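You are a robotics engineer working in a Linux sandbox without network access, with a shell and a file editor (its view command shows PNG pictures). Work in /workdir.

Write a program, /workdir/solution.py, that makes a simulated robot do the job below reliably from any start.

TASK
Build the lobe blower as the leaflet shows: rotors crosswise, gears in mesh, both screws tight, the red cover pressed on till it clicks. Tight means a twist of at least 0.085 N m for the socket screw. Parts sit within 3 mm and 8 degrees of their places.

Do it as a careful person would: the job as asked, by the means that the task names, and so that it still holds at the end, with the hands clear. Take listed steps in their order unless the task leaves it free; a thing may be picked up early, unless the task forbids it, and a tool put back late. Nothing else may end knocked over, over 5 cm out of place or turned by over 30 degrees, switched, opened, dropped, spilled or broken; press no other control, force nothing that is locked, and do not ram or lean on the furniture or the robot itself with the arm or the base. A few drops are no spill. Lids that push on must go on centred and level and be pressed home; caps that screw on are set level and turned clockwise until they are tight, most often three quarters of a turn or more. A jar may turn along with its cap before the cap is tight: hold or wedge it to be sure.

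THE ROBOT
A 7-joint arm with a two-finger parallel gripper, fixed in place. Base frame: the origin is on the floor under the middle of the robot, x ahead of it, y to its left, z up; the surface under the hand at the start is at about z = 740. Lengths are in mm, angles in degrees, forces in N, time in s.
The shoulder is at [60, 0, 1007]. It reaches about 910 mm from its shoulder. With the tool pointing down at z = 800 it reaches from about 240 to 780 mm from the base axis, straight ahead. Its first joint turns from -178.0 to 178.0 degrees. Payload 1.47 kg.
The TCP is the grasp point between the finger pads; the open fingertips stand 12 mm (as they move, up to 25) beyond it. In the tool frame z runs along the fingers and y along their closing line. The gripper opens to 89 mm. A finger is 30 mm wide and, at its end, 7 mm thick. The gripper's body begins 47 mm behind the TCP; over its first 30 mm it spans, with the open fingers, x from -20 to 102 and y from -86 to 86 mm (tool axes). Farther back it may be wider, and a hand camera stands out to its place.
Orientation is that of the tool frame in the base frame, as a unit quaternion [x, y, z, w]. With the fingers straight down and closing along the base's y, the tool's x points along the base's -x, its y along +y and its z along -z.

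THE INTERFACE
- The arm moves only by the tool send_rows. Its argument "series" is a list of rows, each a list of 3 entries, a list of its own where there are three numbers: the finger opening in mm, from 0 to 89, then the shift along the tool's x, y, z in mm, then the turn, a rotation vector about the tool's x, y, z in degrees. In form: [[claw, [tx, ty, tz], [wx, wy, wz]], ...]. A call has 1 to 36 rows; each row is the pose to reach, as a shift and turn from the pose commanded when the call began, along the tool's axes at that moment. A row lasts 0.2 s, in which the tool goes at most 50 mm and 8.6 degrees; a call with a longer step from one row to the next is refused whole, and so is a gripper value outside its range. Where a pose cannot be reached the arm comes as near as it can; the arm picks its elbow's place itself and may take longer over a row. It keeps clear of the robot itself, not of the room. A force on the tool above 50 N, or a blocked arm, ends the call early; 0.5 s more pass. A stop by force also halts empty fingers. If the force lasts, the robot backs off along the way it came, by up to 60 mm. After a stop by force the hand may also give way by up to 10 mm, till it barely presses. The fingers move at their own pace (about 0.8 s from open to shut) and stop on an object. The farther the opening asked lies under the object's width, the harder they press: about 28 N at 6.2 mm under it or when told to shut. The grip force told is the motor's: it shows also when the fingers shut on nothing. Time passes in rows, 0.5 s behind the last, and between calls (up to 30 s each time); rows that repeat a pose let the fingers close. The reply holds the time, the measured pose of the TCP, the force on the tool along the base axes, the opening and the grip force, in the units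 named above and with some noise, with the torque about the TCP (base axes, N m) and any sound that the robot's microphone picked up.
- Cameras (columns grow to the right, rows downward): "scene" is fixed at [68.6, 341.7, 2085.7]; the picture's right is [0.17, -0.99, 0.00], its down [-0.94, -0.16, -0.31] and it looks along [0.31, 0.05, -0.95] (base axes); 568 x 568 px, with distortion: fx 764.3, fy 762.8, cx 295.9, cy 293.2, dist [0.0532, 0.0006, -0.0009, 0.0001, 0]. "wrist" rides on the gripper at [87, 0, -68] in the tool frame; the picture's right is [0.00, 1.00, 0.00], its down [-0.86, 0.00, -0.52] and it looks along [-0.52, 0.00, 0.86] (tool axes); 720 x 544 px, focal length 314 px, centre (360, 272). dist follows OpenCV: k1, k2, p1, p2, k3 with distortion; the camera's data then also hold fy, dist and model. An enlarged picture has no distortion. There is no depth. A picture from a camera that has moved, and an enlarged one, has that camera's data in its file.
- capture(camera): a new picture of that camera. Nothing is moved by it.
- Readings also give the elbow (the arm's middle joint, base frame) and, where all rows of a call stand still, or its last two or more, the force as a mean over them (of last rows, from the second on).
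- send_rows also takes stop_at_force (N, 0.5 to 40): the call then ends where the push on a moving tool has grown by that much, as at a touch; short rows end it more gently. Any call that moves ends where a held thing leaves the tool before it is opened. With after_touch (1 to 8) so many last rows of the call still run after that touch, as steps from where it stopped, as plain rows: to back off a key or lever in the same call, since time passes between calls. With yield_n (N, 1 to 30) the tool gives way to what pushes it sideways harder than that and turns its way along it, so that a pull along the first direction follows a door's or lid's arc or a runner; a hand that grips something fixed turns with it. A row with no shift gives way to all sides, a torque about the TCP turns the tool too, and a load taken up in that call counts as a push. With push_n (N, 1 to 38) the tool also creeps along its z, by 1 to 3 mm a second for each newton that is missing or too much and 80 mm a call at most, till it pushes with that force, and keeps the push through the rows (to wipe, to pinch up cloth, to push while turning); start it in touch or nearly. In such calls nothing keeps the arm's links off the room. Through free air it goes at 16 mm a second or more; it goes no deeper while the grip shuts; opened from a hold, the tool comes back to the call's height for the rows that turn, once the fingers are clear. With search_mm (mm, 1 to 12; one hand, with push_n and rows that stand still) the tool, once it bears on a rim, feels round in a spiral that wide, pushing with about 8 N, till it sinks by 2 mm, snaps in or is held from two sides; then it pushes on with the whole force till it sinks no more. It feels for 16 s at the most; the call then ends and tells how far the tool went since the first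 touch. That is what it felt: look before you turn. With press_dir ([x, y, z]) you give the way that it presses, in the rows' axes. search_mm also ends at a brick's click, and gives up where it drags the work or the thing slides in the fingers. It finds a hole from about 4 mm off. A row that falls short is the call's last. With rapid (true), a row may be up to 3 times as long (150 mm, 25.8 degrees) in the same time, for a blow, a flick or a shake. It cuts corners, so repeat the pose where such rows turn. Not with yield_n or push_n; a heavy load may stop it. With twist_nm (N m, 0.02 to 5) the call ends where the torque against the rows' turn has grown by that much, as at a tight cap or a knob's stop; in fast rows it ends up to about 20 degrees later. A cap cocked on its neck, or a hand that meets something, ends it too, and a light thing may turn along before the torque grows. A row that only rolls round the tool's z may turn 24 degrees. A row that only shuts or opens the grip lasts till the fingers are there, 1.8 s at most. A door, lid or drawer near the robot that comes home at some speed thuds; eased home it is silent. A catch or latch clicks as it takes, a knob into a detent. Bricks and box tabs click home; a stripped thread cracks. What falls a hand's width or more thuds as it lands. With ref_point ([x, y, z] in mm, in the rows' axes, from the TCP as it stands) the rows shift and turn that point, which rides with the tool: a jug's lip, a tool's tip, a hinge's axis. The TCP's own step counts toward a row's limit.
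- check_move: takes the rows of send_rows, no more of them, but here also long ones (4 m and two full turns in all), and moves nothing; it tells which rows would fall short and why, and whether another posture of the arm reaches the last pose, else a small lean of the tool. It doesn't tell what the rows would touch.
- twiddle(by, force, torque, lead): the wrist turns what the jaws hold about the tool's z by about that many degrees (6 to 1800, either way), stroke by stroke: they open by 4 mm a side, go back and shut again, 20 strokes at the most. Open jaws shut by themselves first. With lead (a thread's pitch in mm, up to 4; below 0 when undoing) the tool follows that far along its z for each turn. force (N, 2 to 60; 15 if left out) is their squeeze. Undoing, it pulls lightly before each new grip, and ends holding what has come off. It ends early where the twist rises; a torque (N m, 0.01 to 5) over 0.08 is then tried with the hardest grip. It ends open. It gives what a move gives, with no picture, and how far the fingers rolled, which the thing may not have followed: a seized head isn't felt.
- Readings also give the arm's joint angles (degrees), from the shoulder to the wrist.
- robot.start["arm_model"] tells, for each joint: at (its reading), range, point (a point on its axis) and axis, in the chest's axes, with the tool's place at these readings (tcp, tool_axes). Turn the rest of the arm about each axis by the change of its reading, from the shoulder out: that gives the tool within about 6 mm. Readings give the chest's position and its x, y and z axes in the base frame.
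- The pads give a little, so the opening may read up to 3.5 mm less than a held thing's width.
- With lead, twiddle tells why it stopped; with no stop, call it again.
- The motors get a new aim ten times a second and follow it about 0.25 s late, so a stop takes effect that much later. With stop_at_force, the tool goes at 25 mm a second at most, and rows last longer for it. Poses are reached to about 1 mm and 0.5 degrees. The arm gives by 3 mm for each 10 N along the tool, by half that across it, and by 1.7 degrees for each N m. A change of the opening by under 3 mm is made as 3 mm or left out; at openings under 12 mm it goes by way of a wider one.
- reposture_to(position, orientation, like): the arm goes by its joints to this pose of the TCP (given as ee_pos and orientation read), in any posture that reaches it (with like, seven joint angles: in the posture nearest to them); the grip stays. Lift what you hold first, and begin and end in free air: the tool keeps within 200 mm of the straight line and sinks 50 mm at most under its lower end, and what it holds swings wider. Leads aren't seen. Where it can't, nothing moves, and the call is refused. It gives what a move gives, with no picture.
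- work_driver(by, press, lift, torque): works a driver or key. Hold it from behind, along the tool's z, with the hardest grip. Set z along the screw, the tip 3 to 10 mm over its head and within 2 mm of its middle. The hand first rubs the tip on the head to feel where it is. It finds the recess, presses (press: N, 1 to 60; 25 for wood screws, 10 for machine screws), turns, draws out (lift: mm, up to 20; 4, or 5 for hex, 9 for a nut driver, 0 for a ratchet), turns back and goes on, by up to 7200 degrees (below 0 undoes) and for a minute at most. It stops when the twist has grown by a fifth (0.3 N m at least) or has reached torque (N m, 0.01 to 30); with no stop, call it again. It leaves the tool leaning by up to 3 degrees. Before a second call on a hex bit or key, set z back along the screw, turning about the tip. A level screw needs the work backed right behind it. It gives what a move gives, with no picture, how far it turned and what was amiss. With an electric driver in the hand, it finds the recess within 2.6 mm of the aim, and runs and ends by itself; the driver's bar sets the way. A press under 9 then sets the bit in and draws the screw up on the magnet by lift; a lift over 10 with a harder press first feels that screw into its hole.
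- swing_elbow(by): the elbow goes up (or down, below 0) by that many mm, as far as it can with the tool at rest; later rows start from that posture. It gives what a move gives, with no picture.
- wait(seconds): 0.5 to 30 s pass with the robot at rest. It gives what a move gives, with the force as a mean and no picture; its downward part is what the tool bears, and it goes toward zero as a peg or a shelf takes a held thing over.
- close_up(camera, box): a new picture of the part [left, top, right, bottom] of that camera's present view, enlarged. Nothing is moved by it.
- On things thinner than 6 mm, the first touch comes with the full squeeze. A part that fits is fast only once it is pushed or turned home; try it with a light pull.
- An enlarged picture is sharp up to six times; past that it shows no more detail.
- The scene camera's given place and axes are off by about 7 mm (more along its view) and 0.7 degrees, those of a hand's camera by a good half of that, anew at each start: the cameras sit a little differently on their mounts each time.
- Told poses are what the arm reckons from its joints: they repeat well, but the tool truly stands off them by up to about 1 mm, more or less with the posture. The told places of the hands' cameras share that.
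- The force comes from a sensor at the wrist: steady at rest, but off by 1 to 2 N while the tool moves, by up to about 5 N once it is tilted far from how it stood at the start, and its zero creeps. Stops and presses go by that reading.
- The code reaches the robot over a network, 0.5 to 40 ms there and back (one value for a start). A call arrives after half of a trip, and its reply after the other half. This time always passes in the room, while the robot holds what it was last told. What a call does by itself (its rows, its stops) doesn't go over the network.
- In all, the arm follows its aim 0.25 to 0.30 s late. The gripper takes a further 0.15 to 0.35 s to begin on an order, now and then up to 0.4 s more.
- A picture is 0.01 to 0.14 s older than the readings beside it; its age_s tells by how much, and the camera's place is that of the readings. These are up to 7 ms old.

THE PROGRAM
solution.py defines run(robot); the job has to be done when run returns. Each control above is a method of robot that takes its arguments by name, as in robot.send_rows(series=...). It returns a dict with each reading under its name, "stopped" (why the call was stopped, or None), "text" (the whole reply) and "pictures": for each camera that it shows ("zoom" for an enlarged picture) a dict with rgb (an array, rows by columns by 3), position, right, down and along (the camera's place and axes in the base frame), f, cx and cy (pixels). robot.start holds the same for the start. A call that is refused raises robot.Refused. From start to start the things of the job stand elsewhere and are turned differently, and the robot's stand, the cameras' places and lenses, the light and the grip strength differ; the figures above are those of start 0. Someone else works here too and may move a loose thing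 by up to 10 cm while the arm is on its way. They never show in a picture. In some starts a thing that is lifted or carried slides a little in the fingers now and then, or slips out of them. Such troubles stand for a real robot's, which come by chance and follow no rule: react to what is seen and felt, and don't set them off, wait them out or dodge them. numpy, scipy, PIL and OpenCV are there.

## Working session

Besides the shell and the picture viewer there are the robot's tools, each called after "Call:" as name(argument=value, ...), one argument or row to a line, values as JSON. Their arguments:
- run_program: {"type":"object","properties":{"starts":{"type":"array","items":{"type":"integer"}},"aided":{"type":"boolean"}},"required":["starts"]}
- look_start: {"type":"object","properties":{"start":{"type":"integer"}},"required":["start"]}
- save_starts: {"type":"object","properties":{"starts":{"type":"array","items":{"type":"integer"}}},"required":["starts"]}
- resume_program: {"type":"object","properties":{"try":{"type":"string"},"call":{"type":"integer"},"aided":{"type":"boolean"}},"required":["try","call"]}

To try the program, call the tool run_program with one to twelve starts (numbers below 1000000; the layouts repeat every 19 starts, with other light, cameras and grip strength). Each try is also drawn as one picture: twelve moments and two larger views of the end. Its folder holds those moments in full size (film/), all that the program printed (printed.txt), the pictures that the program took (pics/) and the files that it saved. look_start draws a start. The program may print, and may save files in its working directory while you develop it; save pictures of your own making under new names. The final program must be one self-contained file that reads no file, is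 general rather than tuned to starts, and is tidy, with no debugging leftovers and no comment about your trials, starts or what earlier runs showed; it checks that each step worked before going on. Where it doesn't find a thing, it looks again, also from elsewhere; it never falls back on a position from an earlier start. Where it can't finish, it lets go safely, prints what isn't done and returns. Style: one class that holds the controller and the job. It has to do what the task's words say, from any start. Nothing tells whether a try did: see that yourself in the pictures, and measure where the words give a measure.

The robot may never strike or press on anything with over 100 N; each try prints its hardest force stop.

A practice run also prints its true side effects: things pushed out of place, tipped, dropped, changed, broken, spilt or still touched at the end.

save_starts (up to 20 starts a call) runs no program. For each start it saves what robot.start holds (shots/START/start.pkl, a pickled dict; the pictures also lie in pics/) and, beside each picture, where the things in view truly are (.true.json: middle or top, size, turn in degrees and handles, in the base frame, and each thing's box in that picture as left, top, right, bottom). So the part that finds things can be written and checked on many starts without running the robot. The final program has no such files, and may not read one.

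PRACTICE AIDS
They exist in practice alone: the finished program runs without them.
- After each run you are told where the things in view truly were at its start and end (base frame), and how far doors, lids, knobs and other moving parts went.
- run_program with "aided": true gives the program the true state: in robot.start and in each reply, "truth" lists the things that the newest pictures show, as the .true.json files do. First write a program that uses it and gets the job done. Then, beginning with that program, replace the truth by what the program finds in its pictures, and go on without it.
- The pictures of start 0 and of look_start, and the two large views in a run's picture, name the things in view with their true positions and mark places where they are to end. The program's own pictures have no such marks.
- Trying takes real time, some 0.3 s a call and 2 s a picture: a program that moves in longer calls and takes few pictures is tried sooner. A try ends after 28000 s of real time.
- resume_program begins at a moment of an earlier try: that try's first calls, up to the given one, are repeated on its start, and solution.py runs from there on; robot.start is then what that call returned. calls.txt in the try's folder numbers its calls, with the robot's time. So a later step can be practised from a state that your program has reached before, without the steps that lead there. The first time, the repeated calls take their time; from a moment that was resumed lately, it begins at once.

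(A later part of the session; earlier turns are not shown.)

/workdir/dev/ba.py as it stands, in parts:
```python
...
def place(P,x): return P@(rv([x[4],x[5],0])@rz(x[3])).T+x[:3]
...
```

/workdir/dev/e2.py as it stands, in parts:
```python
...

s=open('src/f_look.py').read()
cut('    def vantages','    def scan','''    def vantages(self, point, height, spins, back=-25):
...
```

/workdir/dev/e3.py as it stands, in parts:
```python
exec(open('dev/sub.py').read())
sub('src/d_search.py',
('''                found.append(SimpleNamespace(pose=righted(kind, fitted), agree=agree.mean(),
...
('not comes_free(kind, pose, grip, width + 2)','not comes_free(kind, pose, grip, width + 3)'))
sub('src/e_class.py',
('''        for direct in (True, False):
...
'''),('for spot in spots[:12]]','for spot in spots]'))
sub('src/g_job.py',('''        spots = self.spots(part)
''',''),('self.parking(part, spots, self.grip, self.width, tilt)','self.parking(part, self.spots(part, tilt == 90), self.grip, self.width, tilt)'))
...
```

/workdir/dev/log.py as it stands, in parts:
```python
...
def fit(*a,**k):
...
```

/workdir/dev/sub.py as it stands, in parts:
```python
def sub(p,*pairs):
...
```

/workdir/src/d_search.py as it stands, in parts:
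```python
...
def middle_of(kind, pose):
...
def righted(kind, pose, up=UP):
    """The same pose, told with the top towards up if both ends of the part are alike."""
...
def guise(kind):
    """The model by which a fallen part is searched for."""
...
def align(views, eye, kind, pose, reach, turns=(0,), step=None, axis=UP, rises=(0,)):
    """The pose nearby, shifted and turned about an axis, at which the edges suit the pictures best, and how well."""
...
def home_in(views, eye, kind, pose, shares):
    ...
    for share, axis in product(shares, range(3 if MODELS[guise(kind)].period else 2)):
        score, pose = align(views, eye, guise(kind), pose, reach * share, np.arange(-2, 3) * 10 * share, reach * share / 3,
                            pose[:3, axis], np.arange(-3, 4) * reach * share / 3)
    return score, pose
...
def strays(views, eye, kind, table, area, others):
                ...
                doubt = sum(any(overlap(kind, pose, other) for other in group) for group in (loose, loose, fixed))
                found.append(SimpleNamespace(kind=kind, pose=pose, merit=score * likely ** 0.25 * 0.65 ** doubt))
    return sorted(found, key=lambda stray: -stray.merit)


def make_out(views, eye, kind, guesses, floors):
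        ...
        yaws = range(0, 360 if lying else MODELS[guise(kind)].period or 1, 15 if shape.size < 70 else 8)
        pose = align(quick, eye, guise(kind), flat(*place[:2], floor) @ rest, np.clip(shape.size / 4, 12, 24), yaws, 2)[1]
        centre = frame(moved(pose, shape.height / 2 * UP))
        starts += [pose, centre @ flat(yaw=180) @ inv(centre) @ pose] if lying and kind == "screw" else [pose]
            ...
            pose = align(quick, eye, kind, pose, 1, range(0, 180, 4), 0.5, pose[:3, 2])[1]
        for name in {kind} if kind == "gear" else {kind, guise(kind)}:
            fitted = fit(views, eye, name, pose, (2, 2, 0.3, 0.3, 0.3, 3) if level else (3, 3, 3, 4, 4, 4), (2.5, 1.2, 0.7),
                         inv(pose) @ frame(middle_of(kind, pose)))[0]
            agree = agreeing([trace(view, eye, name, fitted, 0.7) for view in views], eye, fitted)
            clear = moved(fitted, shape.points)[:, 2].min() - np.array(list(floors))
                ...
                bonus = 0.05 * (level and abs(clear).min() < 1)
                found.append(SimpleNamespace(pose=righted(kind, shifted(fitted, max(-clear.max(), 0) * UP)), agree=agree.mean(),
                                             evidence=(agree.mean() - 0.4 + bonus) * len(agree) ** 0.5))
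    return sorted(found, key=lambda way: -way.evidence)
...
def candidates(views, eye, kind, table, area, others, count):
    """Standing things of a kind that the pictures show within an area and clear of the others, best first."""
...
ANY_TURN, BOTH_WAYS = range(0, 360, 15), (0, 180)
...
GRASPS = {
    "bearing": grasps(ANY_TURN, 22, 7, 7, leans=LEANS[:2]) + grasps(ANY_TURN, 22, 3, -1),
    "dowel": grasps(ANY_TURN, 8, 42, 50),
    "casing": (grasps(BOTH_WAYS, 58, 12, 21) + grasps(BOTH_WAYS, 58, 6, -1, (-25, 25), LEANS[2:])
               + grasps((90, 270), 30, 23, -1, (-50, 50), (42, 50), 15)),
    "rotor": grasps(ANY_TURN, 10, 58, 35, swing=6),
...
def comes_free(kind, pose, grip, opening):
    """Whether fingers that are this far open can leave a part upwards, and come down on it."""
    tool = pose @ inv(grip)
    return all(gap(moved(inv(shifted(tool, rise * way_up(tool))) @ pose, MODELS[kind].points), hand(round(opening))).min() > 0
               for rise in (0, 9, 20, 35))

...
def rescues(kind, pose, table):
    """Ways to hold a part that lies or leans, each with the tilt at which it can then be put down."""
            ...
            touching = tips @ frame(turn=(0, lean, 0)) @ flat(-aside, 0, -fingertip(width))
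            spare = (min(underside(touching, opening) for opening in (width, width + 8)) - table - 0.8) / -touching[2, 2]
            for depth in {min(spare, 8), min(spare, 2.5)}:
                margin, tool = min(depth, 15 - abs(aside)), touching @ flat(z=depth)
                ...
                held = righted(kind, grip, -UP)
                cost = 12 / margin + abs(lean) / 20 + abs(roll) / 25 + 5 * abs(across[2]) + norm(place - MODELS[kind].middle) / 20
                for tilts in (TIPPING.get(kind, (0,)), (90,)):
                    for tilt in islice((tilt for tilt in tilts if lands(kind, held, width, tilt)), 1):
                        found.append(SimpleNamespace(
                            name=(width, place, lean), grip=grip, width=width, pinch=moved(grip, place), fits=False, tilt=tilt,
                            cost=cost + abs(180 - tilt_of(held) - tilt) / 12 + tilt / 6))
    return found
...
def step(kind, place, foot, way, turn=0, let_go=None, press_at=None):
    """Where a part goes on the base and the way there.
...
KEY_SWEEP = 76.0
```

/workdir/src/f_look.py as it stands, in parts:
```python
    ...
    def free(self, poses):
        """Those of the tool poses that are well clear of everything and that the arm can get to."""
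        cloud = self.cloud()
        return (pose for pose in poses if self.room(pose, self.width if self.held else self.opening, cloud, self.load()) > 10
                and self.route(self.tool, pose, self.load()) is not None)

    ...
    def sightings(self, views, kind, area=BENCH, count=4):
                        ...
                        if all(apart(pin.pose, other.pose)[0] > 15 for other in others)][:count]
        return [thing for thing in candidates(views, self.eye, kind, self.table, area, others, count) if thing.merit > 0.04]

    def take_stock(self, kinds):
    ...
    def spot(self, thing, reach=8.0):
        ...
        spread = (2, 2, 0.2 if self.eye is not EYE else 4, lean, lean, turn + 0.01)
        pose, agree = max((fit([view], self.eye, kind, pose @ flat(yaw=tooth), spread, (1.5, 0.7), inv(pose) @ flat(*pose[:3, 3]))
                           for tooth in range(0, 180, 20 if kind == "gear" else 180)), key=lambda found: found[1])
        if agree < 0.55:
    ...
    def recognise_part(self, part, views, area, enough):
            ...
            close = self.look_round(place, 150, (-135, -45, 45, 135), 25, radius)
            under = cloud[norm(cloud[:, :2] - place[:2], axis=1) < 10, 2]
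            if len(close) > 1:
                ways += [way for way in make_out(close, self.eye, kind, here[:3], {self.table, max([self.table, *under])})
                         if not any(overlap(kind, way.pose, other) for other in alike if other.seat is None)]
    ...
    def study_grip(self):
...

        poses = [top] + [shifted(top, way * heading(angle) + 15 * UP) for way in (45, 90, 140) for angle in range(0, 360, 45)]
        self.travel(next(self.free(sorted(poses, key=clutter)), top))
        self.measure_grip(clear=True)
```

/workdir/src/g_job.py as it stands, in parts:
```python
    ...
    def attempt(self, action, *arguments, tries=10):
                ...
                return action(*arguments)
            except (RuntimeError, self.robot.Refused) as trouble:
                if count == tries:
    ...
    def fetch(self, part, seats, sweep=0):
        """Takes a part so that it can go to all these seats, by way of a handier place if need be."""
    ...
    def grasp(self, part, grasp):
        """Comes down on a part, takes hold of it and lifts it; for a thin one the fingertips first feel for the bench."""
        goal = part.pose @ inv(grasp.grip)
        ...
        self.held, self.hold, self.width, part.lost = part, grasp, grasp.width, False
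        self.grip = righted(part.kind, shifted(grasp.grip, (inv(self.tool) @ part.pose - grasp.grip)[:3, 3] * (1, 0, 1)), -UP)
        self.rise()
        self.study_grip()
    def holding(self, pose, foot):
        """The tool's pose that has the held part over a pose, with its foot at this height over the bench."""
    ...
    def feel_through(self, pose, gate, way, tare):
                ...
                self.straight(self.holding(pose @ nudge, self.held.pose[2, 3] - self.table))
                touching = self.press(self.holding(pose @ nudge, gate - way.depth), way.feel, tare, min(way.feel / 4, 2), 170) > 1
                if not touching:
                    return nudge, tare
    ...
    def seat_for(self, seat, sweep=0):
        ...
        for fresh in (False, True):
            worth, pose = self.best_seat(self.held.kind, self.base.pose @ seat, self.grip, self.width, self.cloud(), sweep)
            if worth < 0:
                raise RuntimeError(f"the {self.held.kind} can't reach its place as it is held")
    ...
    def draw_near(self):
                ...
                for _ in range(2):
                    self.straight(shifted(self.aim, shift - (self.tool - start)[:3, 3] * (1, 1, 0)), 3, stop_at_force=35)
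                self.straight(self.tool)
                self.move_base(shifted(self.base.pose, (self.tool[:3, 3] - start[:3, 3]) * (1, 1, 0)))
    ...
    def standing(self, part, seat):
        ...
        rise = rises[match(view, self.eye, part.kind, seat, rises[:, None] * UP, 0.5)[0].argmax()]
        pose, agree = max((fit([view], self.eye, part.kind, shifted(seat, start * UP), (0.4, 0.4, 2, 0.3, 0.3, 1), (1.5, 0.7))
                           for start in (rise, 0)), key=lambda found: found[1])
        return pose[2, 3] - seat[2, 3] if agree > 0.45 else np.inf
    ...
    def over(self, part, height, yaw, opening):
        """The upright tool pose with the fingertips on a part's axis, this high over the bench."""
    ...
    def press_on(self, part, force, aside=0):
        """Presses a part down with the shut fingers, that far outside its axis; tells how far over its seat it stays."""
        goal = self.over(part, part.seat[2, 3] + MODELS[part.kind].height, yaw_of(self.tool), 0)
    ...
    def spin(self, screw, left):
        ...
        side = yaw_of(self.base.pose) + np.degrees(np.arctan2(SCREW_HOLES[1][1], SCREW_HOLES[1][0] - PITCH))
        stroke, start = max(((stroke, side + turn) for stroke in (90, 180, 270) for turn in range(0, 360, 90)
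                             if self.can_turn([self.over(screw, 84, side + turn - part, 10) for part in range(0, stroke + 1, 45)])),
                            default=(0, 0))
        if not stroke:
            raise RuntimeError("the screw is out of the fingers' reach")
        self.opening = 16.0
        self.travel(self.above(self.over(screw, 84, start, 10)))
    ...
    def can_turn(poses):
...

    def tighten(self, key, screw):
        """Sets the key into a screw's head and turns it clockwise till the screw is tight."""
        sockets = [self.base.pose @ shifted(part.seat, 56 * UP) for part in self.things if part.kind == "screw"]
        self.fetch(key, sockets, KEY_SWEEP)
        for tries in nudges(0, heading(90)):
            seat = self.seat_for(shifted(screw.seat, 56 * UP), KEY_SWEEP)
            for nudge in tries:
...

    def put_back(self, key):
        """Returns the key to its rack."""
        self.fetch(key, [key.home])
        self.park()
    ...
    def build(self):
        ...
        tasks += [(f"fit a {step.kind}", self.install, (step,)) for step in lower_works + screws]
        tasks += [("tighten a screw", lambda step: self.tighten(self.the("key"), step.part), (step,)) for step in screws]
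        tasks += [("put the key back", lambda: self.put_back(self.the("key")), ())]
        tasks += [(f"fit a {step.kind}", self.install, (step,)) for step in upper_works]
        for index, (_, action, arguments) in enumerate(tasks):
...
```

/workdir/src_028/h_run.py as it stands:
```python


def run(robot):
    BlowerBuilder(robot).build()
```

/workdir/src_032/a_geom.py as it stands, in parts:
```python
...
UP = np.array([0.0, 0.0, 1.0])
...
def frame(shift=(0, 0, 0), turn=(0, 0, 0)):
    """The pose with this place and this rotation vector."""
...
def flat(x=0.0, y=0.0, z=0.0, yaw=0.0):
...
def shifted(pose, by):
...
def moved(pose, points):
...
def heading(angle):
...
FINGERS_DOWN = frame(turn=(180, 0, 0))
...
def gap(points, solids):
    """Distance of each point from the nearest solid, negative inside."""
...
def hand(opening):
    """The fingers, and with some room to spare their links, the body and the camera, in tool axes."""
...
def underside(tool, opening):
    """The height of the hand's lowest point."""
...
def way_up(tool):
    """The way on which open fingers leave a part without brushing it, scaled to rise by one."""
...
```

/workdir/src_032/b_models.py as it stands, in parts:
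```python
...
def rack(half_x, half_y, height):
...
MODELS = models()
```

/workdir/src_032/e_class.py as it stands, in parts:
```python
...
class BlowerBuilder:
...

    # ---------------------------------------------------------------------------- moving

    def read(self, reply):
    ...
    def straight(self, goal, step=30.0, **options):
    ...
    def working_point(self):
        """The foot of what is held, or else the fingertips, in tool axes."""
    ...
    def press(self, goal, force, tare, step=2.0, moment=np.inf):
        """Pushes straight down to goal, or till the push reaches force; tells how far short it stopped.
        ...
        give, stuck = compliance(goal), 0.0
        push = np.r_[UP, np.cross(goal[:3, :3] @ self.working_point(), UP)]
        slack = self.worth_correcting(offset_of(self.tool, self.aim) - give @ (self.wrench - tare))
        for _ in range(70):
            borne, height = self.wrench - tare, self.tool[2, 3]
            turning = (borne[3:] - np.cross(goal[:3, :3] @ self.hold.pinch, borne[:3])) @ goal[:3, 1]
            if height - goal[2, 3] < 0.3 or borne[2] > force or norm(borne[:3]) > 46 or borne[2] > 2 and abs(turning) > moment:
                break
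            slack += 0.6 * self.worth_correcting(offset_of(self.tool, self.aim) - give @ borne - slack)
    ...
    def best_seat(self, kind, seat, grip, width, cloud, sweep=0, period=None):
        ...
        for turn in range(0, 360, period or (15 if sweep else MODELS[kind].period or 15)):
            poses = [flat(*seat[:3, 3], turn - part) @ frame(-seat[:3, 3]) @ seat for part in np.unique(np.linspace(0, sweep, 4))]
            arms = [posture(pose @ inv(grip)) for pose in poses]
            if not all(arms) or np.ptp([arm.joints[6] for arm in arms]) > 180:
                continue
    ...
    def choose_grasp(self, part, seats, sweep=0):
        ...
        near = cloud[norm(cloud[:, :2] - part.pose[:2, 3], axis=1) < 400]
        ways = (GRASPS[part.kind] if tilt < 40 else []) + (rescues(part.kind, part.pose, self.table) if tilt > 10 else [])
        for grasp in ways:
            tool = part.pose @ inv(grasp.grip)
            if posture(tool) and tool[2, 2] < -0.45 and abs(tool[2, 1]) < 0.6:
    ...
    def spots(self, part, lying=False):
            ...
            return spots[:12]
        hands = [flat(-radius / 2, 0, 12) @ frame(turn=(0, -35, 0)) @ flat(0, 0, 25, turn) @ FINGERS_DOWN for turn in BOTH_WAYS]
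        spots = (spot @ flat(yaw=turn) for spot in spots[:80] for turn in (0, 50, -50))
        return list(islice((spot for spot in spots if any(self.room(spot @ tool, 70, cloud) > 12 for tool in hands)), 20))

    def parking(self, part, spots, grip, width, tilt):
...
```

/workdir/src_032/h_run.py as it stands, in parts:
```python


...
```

```bash
cd /workdir; cat > /tmp/e6.py <<'EOF'
exec(open('/workdir/dev/sub.py').read())
sub('src/d_search.py',
('''        score, pose = align(views, eye, guise(kind), pose, reach * share, np.arange(-2, 3) * 10 * share, reach * share / 3,
                            pose[:3, axis], np.arange(-3, 4) * reach * share / 3)''',
'''        score, pose = align(views, eye, guise(kind), pose, reach * share, np.arange(-2, 3) * 10 * share,
                            reach * share / 3, pose[:3, axis], np.arange(-3, 4) * reach * share / 3)'''),
('''        pose = align(quick, eye, guise(kind), flat(*place[:2], floor) @ rest, np.clip(shape.size / 4, 12, 24), yaws, 2)[1]
''','''        reach = np.clip(shape.size / 4, 12, 24)
        pose = align(quick, eye, guise(kind), flat(*place[:2], floor) @ rest, reach, yaws, 2)[1]
'''),
('''        for name in {kind} if kind == "gear" else {kind, guise(kind)}:
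            fitted = fit(views, eye, name, pose, (2, 2, 0.3, 0.3, 0.3, 3) if level else (3, 3, 3, 4, 4, 4), (2.5, 1.2, 0.7),
                         inv(pose) @ frame(middle_of(kind, pose)))[0]
''','''        spread = (2, 2, 0.3, 0.3, 0.3, 3) if level else (3, 3, 3, 4, 4, 4)
        for name in {kind} if kind == "gear" else {kind, guise(kind)}:
            fitted = fit(views, eye, name, pose, spread, (2.5, 1.2, 0.7), inv(pose) @ frame(middle_of(kind, pose)))[0]
'''),
('''                found.append(SimpleNamespace(pose=righted(kind, shifted(fitted, max(-clear.max(), 0) * UP)), agree=agree.mean(),
                                             evidence=(agree.mean() - 0.4 + bonus) * len(agree) ** 0.5))''',
'''                found.append(SimpleNamespace(
                    pose=righted(kind, shifted(fitted, max(-clear.max(), 0) * UP)), agree=agree.mean(),
                    evidence=(agree.mean() - 0.4 + bonus) * len(agree) ** 0.5))'''),
('''    tool = pose @ inv(grip)
    return all(gap(moved(inv(shifted(tool, rise * way_up(tool))) @ pose, MODELS[kind].points), hand(round(opening))).min() > 0
''','''    tool, points = pose @ inv(grip), moved(pose, MODELS[kind].points)
    return all(gap(moved(inv(shifted(tool, rise * way_up(tool))), points), hand(round(opening))).min() > 0
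'''),
('''            spare = (min(underside(touching, opening) for opening in (width, width + 8)) - table - 0.8) / -touching[2, 2]
''','''            lowest = min(underside(touching, opening) for opening in (width, width + 8))
            spare = (lowest - table - 0.8) / -touching[2, 2]
'''),
('''                cost = 12 / margin + abs(lean) / 20 + abs(roll) / 25 + 5 * abs(across[2]) + norm(place - MODELS[kind].middle) / 20
''','''                cost = (12 / margin + abs(lean) / 20 + abs(roll) / 25 + 5 * abs(across[2])
                        + norm(place - MODELS[kind].middle) / 20)
'''),
('''pinch=moved(grip, place), fits=False, tilt=tilt,
                            cost=cost''','''pinch=moved(grip, place), fits=False,
                            tilt=tilt, cost=cost'''))
sub('src/e_class.py',
('''        push = np.r_[UP, np.cross(goal[:3, :3] @ self.working_point(), UP)]
''','''        push = np.r_[UP, np.cross(goal[:3, :3] @ self.working_point(), UP)]
        pinch = goal[:3, :3] @ (self.hold.pinch if self.held else self.working_point())
'''),
('''            turning = (borne[3:] - np.cross(goal[:3, :3] @ self.hold.pinch, borne[:3])) @ goal[:3, 1]
            if height - goal[2, 3] < 0.3 or borne[2] > force or norm(borne[:3]) > 46 or borne[2] > 2 and abs(turning) > moment:
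''','''            turning = borne[2] > 2 and abs((borne[3:] - np.cross(pinch, borne[:3])) @ goal[:3, 1]) > moment
            if height - goal[2, 3] < 0.3 or borne[2] > force or norm(borne[:3]) > 46 or turning:
'''),
('''            poses = [flat(*seat[:3, 3], turn - part) @ frame(-seat[:3, 3]) @ seat for part in np.unique(np.linspace(0, sweep, 4))]
''','''            poses = [flat(*seat[:3, 3], turn - part) @ frame(-seat[:3, 3]) @ seat
                     for part in np.unique(np.linspace(0, sweep, 4))]
'''),
('''        ways = (GRASPS[part.kind] if tilt < 40 else []) + (rescues(part.kind, part.pose, self.table) if tilt > 10 else [])
        for grasp in ways:
''','''        upright = GRASPS[part.kind] if tilt < 40 else []
        for grasp in upright + (rescues(part.kind, part.pose, self.table) if tilt > 10 else []):
'''),
('''        hands = [flat(-radius / 2, 0, 12) @ frame(turn=(0, -35, 0)) @ flat(0, 0, 25, turn) @ FINGERS_DOWN for turn in BOTH_WAYS]
''','''        hands = [frame((-radius / 2, 0, 12), (0, -35, 0)) @ flat(0, 0, 25, turn) @ FINGERS_DOWN for turn in BOTH_WAYS]
'''),
('''        return list(islice((spot for spot in spots if any(self.room(spot @ tool, 70, cloud) > 12 for tool in hands)), 20))
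''','''        roomy = (spot for spot in spots if any(self.room(spot @ tool, 70, cloud) > 12 for tool in hands))
        return list(islice(roomy, 20))
'''),
('''    # ---------------------------------------------------------------------------- moving
''','''    @property
    def troubles(self):
        """What a step raises when it doesn't work, when a picture can't be made sense of, or when it is refused."""
        return RuntimeError, ValueError, self.robot.Refused

    # ---------------------------------------------------------------------------- moving
'''))
sub('src/f_look.py',
('''        cloud = self.cloud()
        return (pose for pose in poses if self.room(pose, self.width if self.held else self.opening, cloud, self.load()) > 10
''','''        cloud, opening = self.cloud(), self.width if self.held else self.opening
        return (pose for pose in poses if self.room(pose, opening, cloud, self.load()) > 10
'''),
('''        return [thing for thing in candidates(views, self.eye, kind, self.table, area, others, count) if thing.merit > 0.04]
''','''        found = candidates(views, self.eye, kind, self.table, area, others, count)
        return [thing for thing in found if thing.merit > 0.04]
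'''),
('''        pose, agree = max((fit([view], self.eye, kind, pose @ flat(yaw=tooth), spread, (1.5, 0.7), inv(pose) @ flat(*pose[:3, 3]))
''','''        pivot = inv(pose) @ flat(*pose[:3, 3])
        pose, agree = max((fit([view], self.eye, kind, pose @ flat(yaw=tooth), spread, (1.5, 0.7), pivot)
'''),
('''            under = cloud[norm(cloud[:, :2] - place[:2], axis=1) < 10, 2]
''','''            top = max([self.table, *cloud[norm(cloud[:, :2] - place[:2], axis=1) < 10, 2]])
'''),
('''{self.table, max([self.table, *under])})''','''{self.table, top})'''),
('''        poses = [top] + [shifted(top, way * heading(angle) + 15 * UP) for way in (45, 90, 140) for angle in range(0, 360, 45)]
''','''        poses = [top] + [shifted(top, way * heading(angle) + 15 * UP)
                         for way, angle in product((45, 90, 140), range(0, 360, 45))]
'''))
sub('src/g_job.py',
('''"""Comes down on a part, takes hold of it and lifts it; for a thin one the fingertips first feel for the bench."""''',
 '''"""Comes down on a part, takes hold and lifts it; for a thin one the fingertips first feel for the bench."""'''),
('''        self.grip = righted(part.kind, shifted(grasp.grip, (inv(self.tool) @ part.pose - grasp.grip)[:3, 3] * (1, 0, 1)), -UP)
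''','''        miss = (inv(self.tool) @ part.pose - grasp.grip)[:3, 3]
        self.grip = righted(part.kind, shifted(grasp.grip, miss * (1, 0, 1)), -UP)
'''),
('''                touching = self.press(self.holding(pose @ nudge, gate - way.depth), way.feel, tare, min(way.feel / 4, 2), 170) > 1
''','''                through = self.holding(pose @ nudge, gate - way.depth)
                touching = self.press(through, way.feel, tare, min(way.feel / 4, 2), 170) > 1
'''),
('''            worth, pose = self.best_seat(self.held.kind, self.base.pose @ seat, self.grip, self.width, self.cloud(), sweep)
''','''            goal = self.base.pose @ seat
            worth, pose = self.best_seat(self.held.kind, goal, self.grip, self.width, self.cloud(), sweep)
'''),
('''                    self.straight(shifted(self.aim, shift - (self.tool - start)[:3, 3] * (1, 1, 0)), 3, stop_at_force=35)
''','''                    left = shift - (self.tool - start)[:3, 3] * (1, 1, 0)
                    self.straight(shifted(self.aim, left), 3, stop_at_force=35)
'''),
('''        pose, agree = max((fit([view], self.eye, part.kind, shifted(seat, start * UP), (0.4, 0.4, 2, 0.3, 0.3, 1), (1.5, 0.7))
''','''        spread = (0.4, 0.4, 2, 0.3, 0.3, 1)
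        pose, agree = max((fit([view], self.eye, part.kind, shifted(seat, start * UP), spread, (1.5, 0.7))
'''),
('''"""Presses a part down with the shut fingers, that far outside its axis; tells how far over its seat it stays."""''',
 '''"""Presses on a part with the shut fingers, that far outside its axis; tells how far over its seat it stays."""'''),
('''        stroke, start = max(((stroke, side + turn) for stroke in (90, 180, 270) for turn in range(0, 360, 90)
                             if self.can_turn([self.over(screw, 84, side + turn - part, 10) for part in range(0, stroke + 1, 45)])),
                            default=(0, 0))
        if not stroke:
            raise RuntimeError("the screw is out of the fingers' reach")
''','''        strokes = [(stroke, start) for stroke, start in product((90, 180, 270), side + np.arange(0, 360, 90))
                   if self.can_turn([self.over(screw, 84, start - part, 10) for part in range(0, stroke + 1, 45)])]
        if not strokes:
            raise RuntimeError("the screw is out of the fingers' reach")
        stroke, start = max(strokes)
'''),
('''        tasks += [("tighten a screw", lambda step: self.tighten(self.the("key"), step.part), (step,)) for step in screws]
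        tasks += [("put the key back", lambda: self.put_back(self.the("key")), ())]
''','''        tasks += [("tighten a screw", self.tighten, (step,)) for step in screws]
        tasks += [("put the key back", self.put_back, ())]
'''),
('''    def tighten(self, key, screw):''','''    def tighten(self, step):'''),
('''        self.fetch(key, sockets, KEY_SWEEP)''','''        self.fetch(self.the("key"), sockets, KEY_SWEEP)'''),
('''shifted(screw.seat, 56 * UP)''','''shifted(step.seat, 56 * UP)'''),
('''    def put_back(self, key):
        """Returns the key to its rack."""
''','''    def put_back(self):
        """Returns the key to its rack."""
        key = self.the("key")
'''))
s=open('/workdir/src/g_job.py').read().replace('(RuntimeError, self.robot.Refused)','self.troubles'); open('/workdir/src/g_job.py','w').write(s)
EOF
python3 /tmp/e6.py; awk 'length>120{print FILENAME":"FNR":"$0}' src/*.py; grep -n "Refused" src/*.py; dev/build.sh dev/log.py; cat dev/dry.py | head -70; timeout 300 python3 dev/dry.py 8 0 | cut -c1-200
```

```text
src/e_class.py:26:        return RuntimeError, ValueError, self.robot.Refused
import sys,os,pickle,glob,json,time
os.environ['OMP_NUM_THREADS']='1'; os.environ['OPENBLAS_NUM_THREADS']='1'
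exec(open('dev/off.py').read())
exec(compile(''.join(open(f).read() for f in sorted(glob.glob('src/[e-g]_*.py'))),'cls','exec'))
def racks(T):
    d=[p for k,p in T if k=='dowel']; c=[p for k,p in T if k=='screw']; mid=lambda x:(x[0][:3,3]+x[1][:3,3])/2*[1,1,0]+[0,0,740]; y=yaw_of(d[0])
    R=flat(*mid(c),y)@flat(35)
    return [('dowel rack',flat(*mid(d),y)@flat(-70)),('screw rack',R),('key',R@flat(50,0,5,90))]
class Fake:
    class Refused(Exception): pass
    def __init__(s,i):
        s.start=pickle.load(open(f'shots/{i}/start.pkl','rb')); s.T=frame(s.start['ee_pos'],Rotation.from_quat(s.start['orientation']).as_rotvec(degrees=True)); s.op=89; s.t=0; s.b=None; s.bad=0
    def rep(s,stop=None):
        return {'ee_pos':s.T[:3,3],'orientation':Rotation.from_matrix(s.T[:3,:3]).as_quat(),'wrist_force':[0,0,0],'wrist_torque':[0,0,0],'opening':s.op,'stopped':stop,'text':'heard: snap','joint angles':[0]*7,'t':s.t}
    def send_rows(s,series,**k):
        assert 1<=len(series)<=36; A=s.T; P=A
        for c,t,w in series:
            Q=A@frame(t,w); d,a=apart(P,Q); r=turn_of(inv(P)@Q)
            assert d<=50 and (a<=8.6 or a<=24 and norm(r[:2])<.05 and d<1.5),(d,a,r)
            if not posture(Q): s.bad+=1
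            P=Q
        s.T=P; s.t+=.2*len(series)+.5; s.op=series[-1][0] or s.b.want
        return s.rep()
    def reposture_to(s,position,orientation,like): s.T=frame(position,Rotation.from_quat(orientation).as_rotvec(degrees=True)); return s.rep()
class B(BlowerBuilder):
    def survey(s):
        T=layout(s.i); T+=racks(T)
        s.things=[SimpleNamespace(kind=k,pose=p,home=p,lost=False,seat=None,failed=[]) for k,p in T]; s.base=s.the('base'); s.want=10
        if s.i in LEAF: s.things.append(SimpleNamespace(kind='leaflet',pose=LEAF[s.i],home=None,lost=False,seat=None,failed=[]))
        s.repose(from_polar(0,500,1080,90))
    def spot(s,t,reach=8): return True
    def measure_grip(s,clear=False): return True
    def sits(s,p): p.pose=s.base.pose@p.seat; return True
    def grasp(s,part,g):
        s.want=g.width; s.notes.append('%s%s%s'%(part.kind[:3],g.name[-1] or '','' if g.fits else '!')); super().grasp(part,g)
    def run_down(s,p): s.want=10; super().run_down(p)
    def press(s,goal,force,tare,step=2,moment=0):
        s.straight(shifted(goal,UP*(3 if s.held and s.held.kind=='key' and step==1.5 else .9))); return .9
    def turn_key(s,a):
        super().turn_key(a); s.k=getattr(s,'k',0)+1 if a<0 else 0
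        return 200*(s.k>12)
    def park(s): s.notes.append('park'); super().park()
    def draw_near(s):
        p=s.base.pose; super().draw_near()
        if apart(p,s.base.pose)[0]>1: s.notes.append('slide%.0f'%apart(p,s.base.pose)[0])
def likeness(views,eye,kind,points): return np.ones(points.shape[:-1])
LEAF={}
for i in map(int,sys.argv[1:]):
    t=time.process_time(); R=Fake(i); b=B(R); R.b=b; b.i=i; b.notes=[]; print('L',i,end=' '); b.build(); print('   ',*b.notes,'sim %.0f cpu %.0f bad %d'%(R.t,time.process_time()-t,R.bad),flush=True)
L 8 Trying again, as the screw's head isn't down.
Trying again, as the screw's head isn't down.Traceback (most recent call last):
  File "/workdir/dev/dry.py", line 49, in <module>
    t=time.process_time(); R=Fake(i); b=B(R); R.b=b; b.i=i; b.notes=[]; print('L',i,end=' '); b.build(); print('   ',*b.notes,'sim %.0f cpu %.0f bad %d'%(R.t,time.process_time()-t,R.bad),flush=True)
                                                                                              ~~~~~~~^^
  File "cls", line 1024, in build
  File "cls", line 598, in attempt
  File "cls", line 820, in install
  File "cls", line 866, in standing
  File "cls", line 351, in close_up
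  File "cls", line 335, in picture
AttributeError: 'Fake' object has no attribute 'close_up'
```

```bash
cd /workdir; ls; cat dev/dry.py; cat dev/build.sh; wc src/*
```

```text
dev
pics
runs
shots
solution.py
src
src_022
src_025
src_028
src_032
start0
import sys,os,pickle,glob,json,time
os.environ['OMP_NUM_THREADS']='1'; os.environ['OPENBLAS_NUM_THREADS']='1'
exec(open('dev/off.py').read())
exec(compile(''.join(open(f).read() for f in sorted(glob.glob('src/[e-g]_*.py'))),'cls','exec'))
def racks(T):
    d=[p for k,p in T if k=='dowel']; c=[p for k,p in T if k=='screw']; mid=lambda x:(x[0][:3,3]+x[1][:3,3])/2*[1,1,0]+[0,0,740]; y=yaw_of(d[0])
    R=flat(*mid(c),y)@flat(35)
    return [('dowel rack',flat(*mid(d),y)@flat(-70)),('screw rack',R),('key',R@flat(50,0,5,90))]
class Fake:
    class Refused(Exception): pass
    def __init__(s,i):
        s.start=pickle.load(open(f'shots/{i}/start.pkl','rb')); s.T=frame(s.start['ee_pos'],Rotation.from_quat(s.start['orientation']).as_rotvec(degrees=True)); s.op=89; s.t=0; s.b=None; s.bad=0
    def rep(s,stop=None):
        return {'ee_pos':s.T[:3,3],'orientation':Rotation.from_matrix(s.T[:3,:3]).as_quat(),'wrist_force':[0,0,0],'wrist_torque':[0,0,0],'opening':s.op,'stopped':stop,'text':'heard: snap','joint angles':[0]*7,'t':s.t}
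    def send_rows(s,series,**k):
        assert 1<=len(series)<=36; A=s.T; P=A
        for c,t,w in series:
            Q=A@frame(t,w); d,a=apart(P,Q); r=turn_of(inv(P)@Q)
            assert d<=50 and (a<=8.6 or a<=24 and norm(r[:2])<.05 and d<1.5),(d,a,r)
            if not posture(Q): s.bad+=1
            P=Q
        s.T=P; s.t+=.2*len(series)+.5; s.op=series[-1][0] or s.b.want
        return s.rep()
    def reposture_to(s,position,orientation,like): s.T=frame(position,Rotation.from_quat(orientation).as_rotvec(degrees=True)); return s.rep()
class B(BlowerBuilder):
    def survey(s):
        T=layout(s.i); T+=racks(T)
        s.things=[SimpleNamespace(kind=k,pose=p,home=p,lost=False,seat=None,failed=[]) for k,p in T]; s.base=s.the('base'); s.want=10
        if s.i in LEAF: s.things.append(SimpleNamespace(kind='leaflet',pose=LEAF[s.i],home=None,lost=False,seat=None,failed=[]))
        s.repose(from_polar(0,500,1080,90))
    def spot(s,t,reach=8): return True
    def measure_grip(s,clear=False): return True
    def sits(s,p): p.pose=s.base.pose@p.seat; return True
    def grasp(s,part,g):
        s.want=g.width; s.notes.append('%s%s%s'%(part.kind[:3],g.name[-1] or '','' if g.fits else '!')); super().grasp(part,g)
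    def run_down(s,p): s.want=10; super().run_down(p)
    def press(s,goal,force,tare,step=2,moment=0):
        s.straight(shifted(goal,UP*(3 if s.held and s.held.kind=='key' and step==1.5 else .9))); return .9
    def turn_key(s,a):
        super().turn_key(a); s.k=getattr(s,'k',0)+1 if a<0 else 0
        return 200*(s.k>12)
    def park(s): s.notes.append('park'); super().park()
    def draw_near(s):
        p=s.base.pose; super().draw_near()
        if apart(p,s.base.pose)[0]>1: s.notes.append('slide%.0f'%apart(p,s.base.pose)[0])
def likeness(views,eye,kind,points): return np.ones(points.shape[:-1])
LEAF={}
for i in map(int,sys.argv[1:]):
    t=time.process_time(); R=Fake(i); b=B(R); R.b=b; b.i=i; b.notes=[]; print('L',i,end=' '); b.build(); print('   ',*b.notes,'sim %.0f cpu %.0f bad %d'%(R.t,time.process_time()-t,R.bad),flush=True)
#!/bin/bash
cd /workdir; cat src/[a-g]_*.py "${@:-src/h_run.py}" > solution.py; python3 -c "import ast;ast.parse(open('solution.py').read())"
   247   1331   9803 src/a_geom.py
   135    916   7076 src/b_models.py
   202   1389  10789 src/c_vision.py
   432   3467  24635 src/d_search.py
   321   2147  17596 src/e_class.py
   263   1908  16129 src/f_look.py
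   456   2562  22908 src/g_job.py
     4      3     51 src/h_run.py
  2060  13723 108987 total
```

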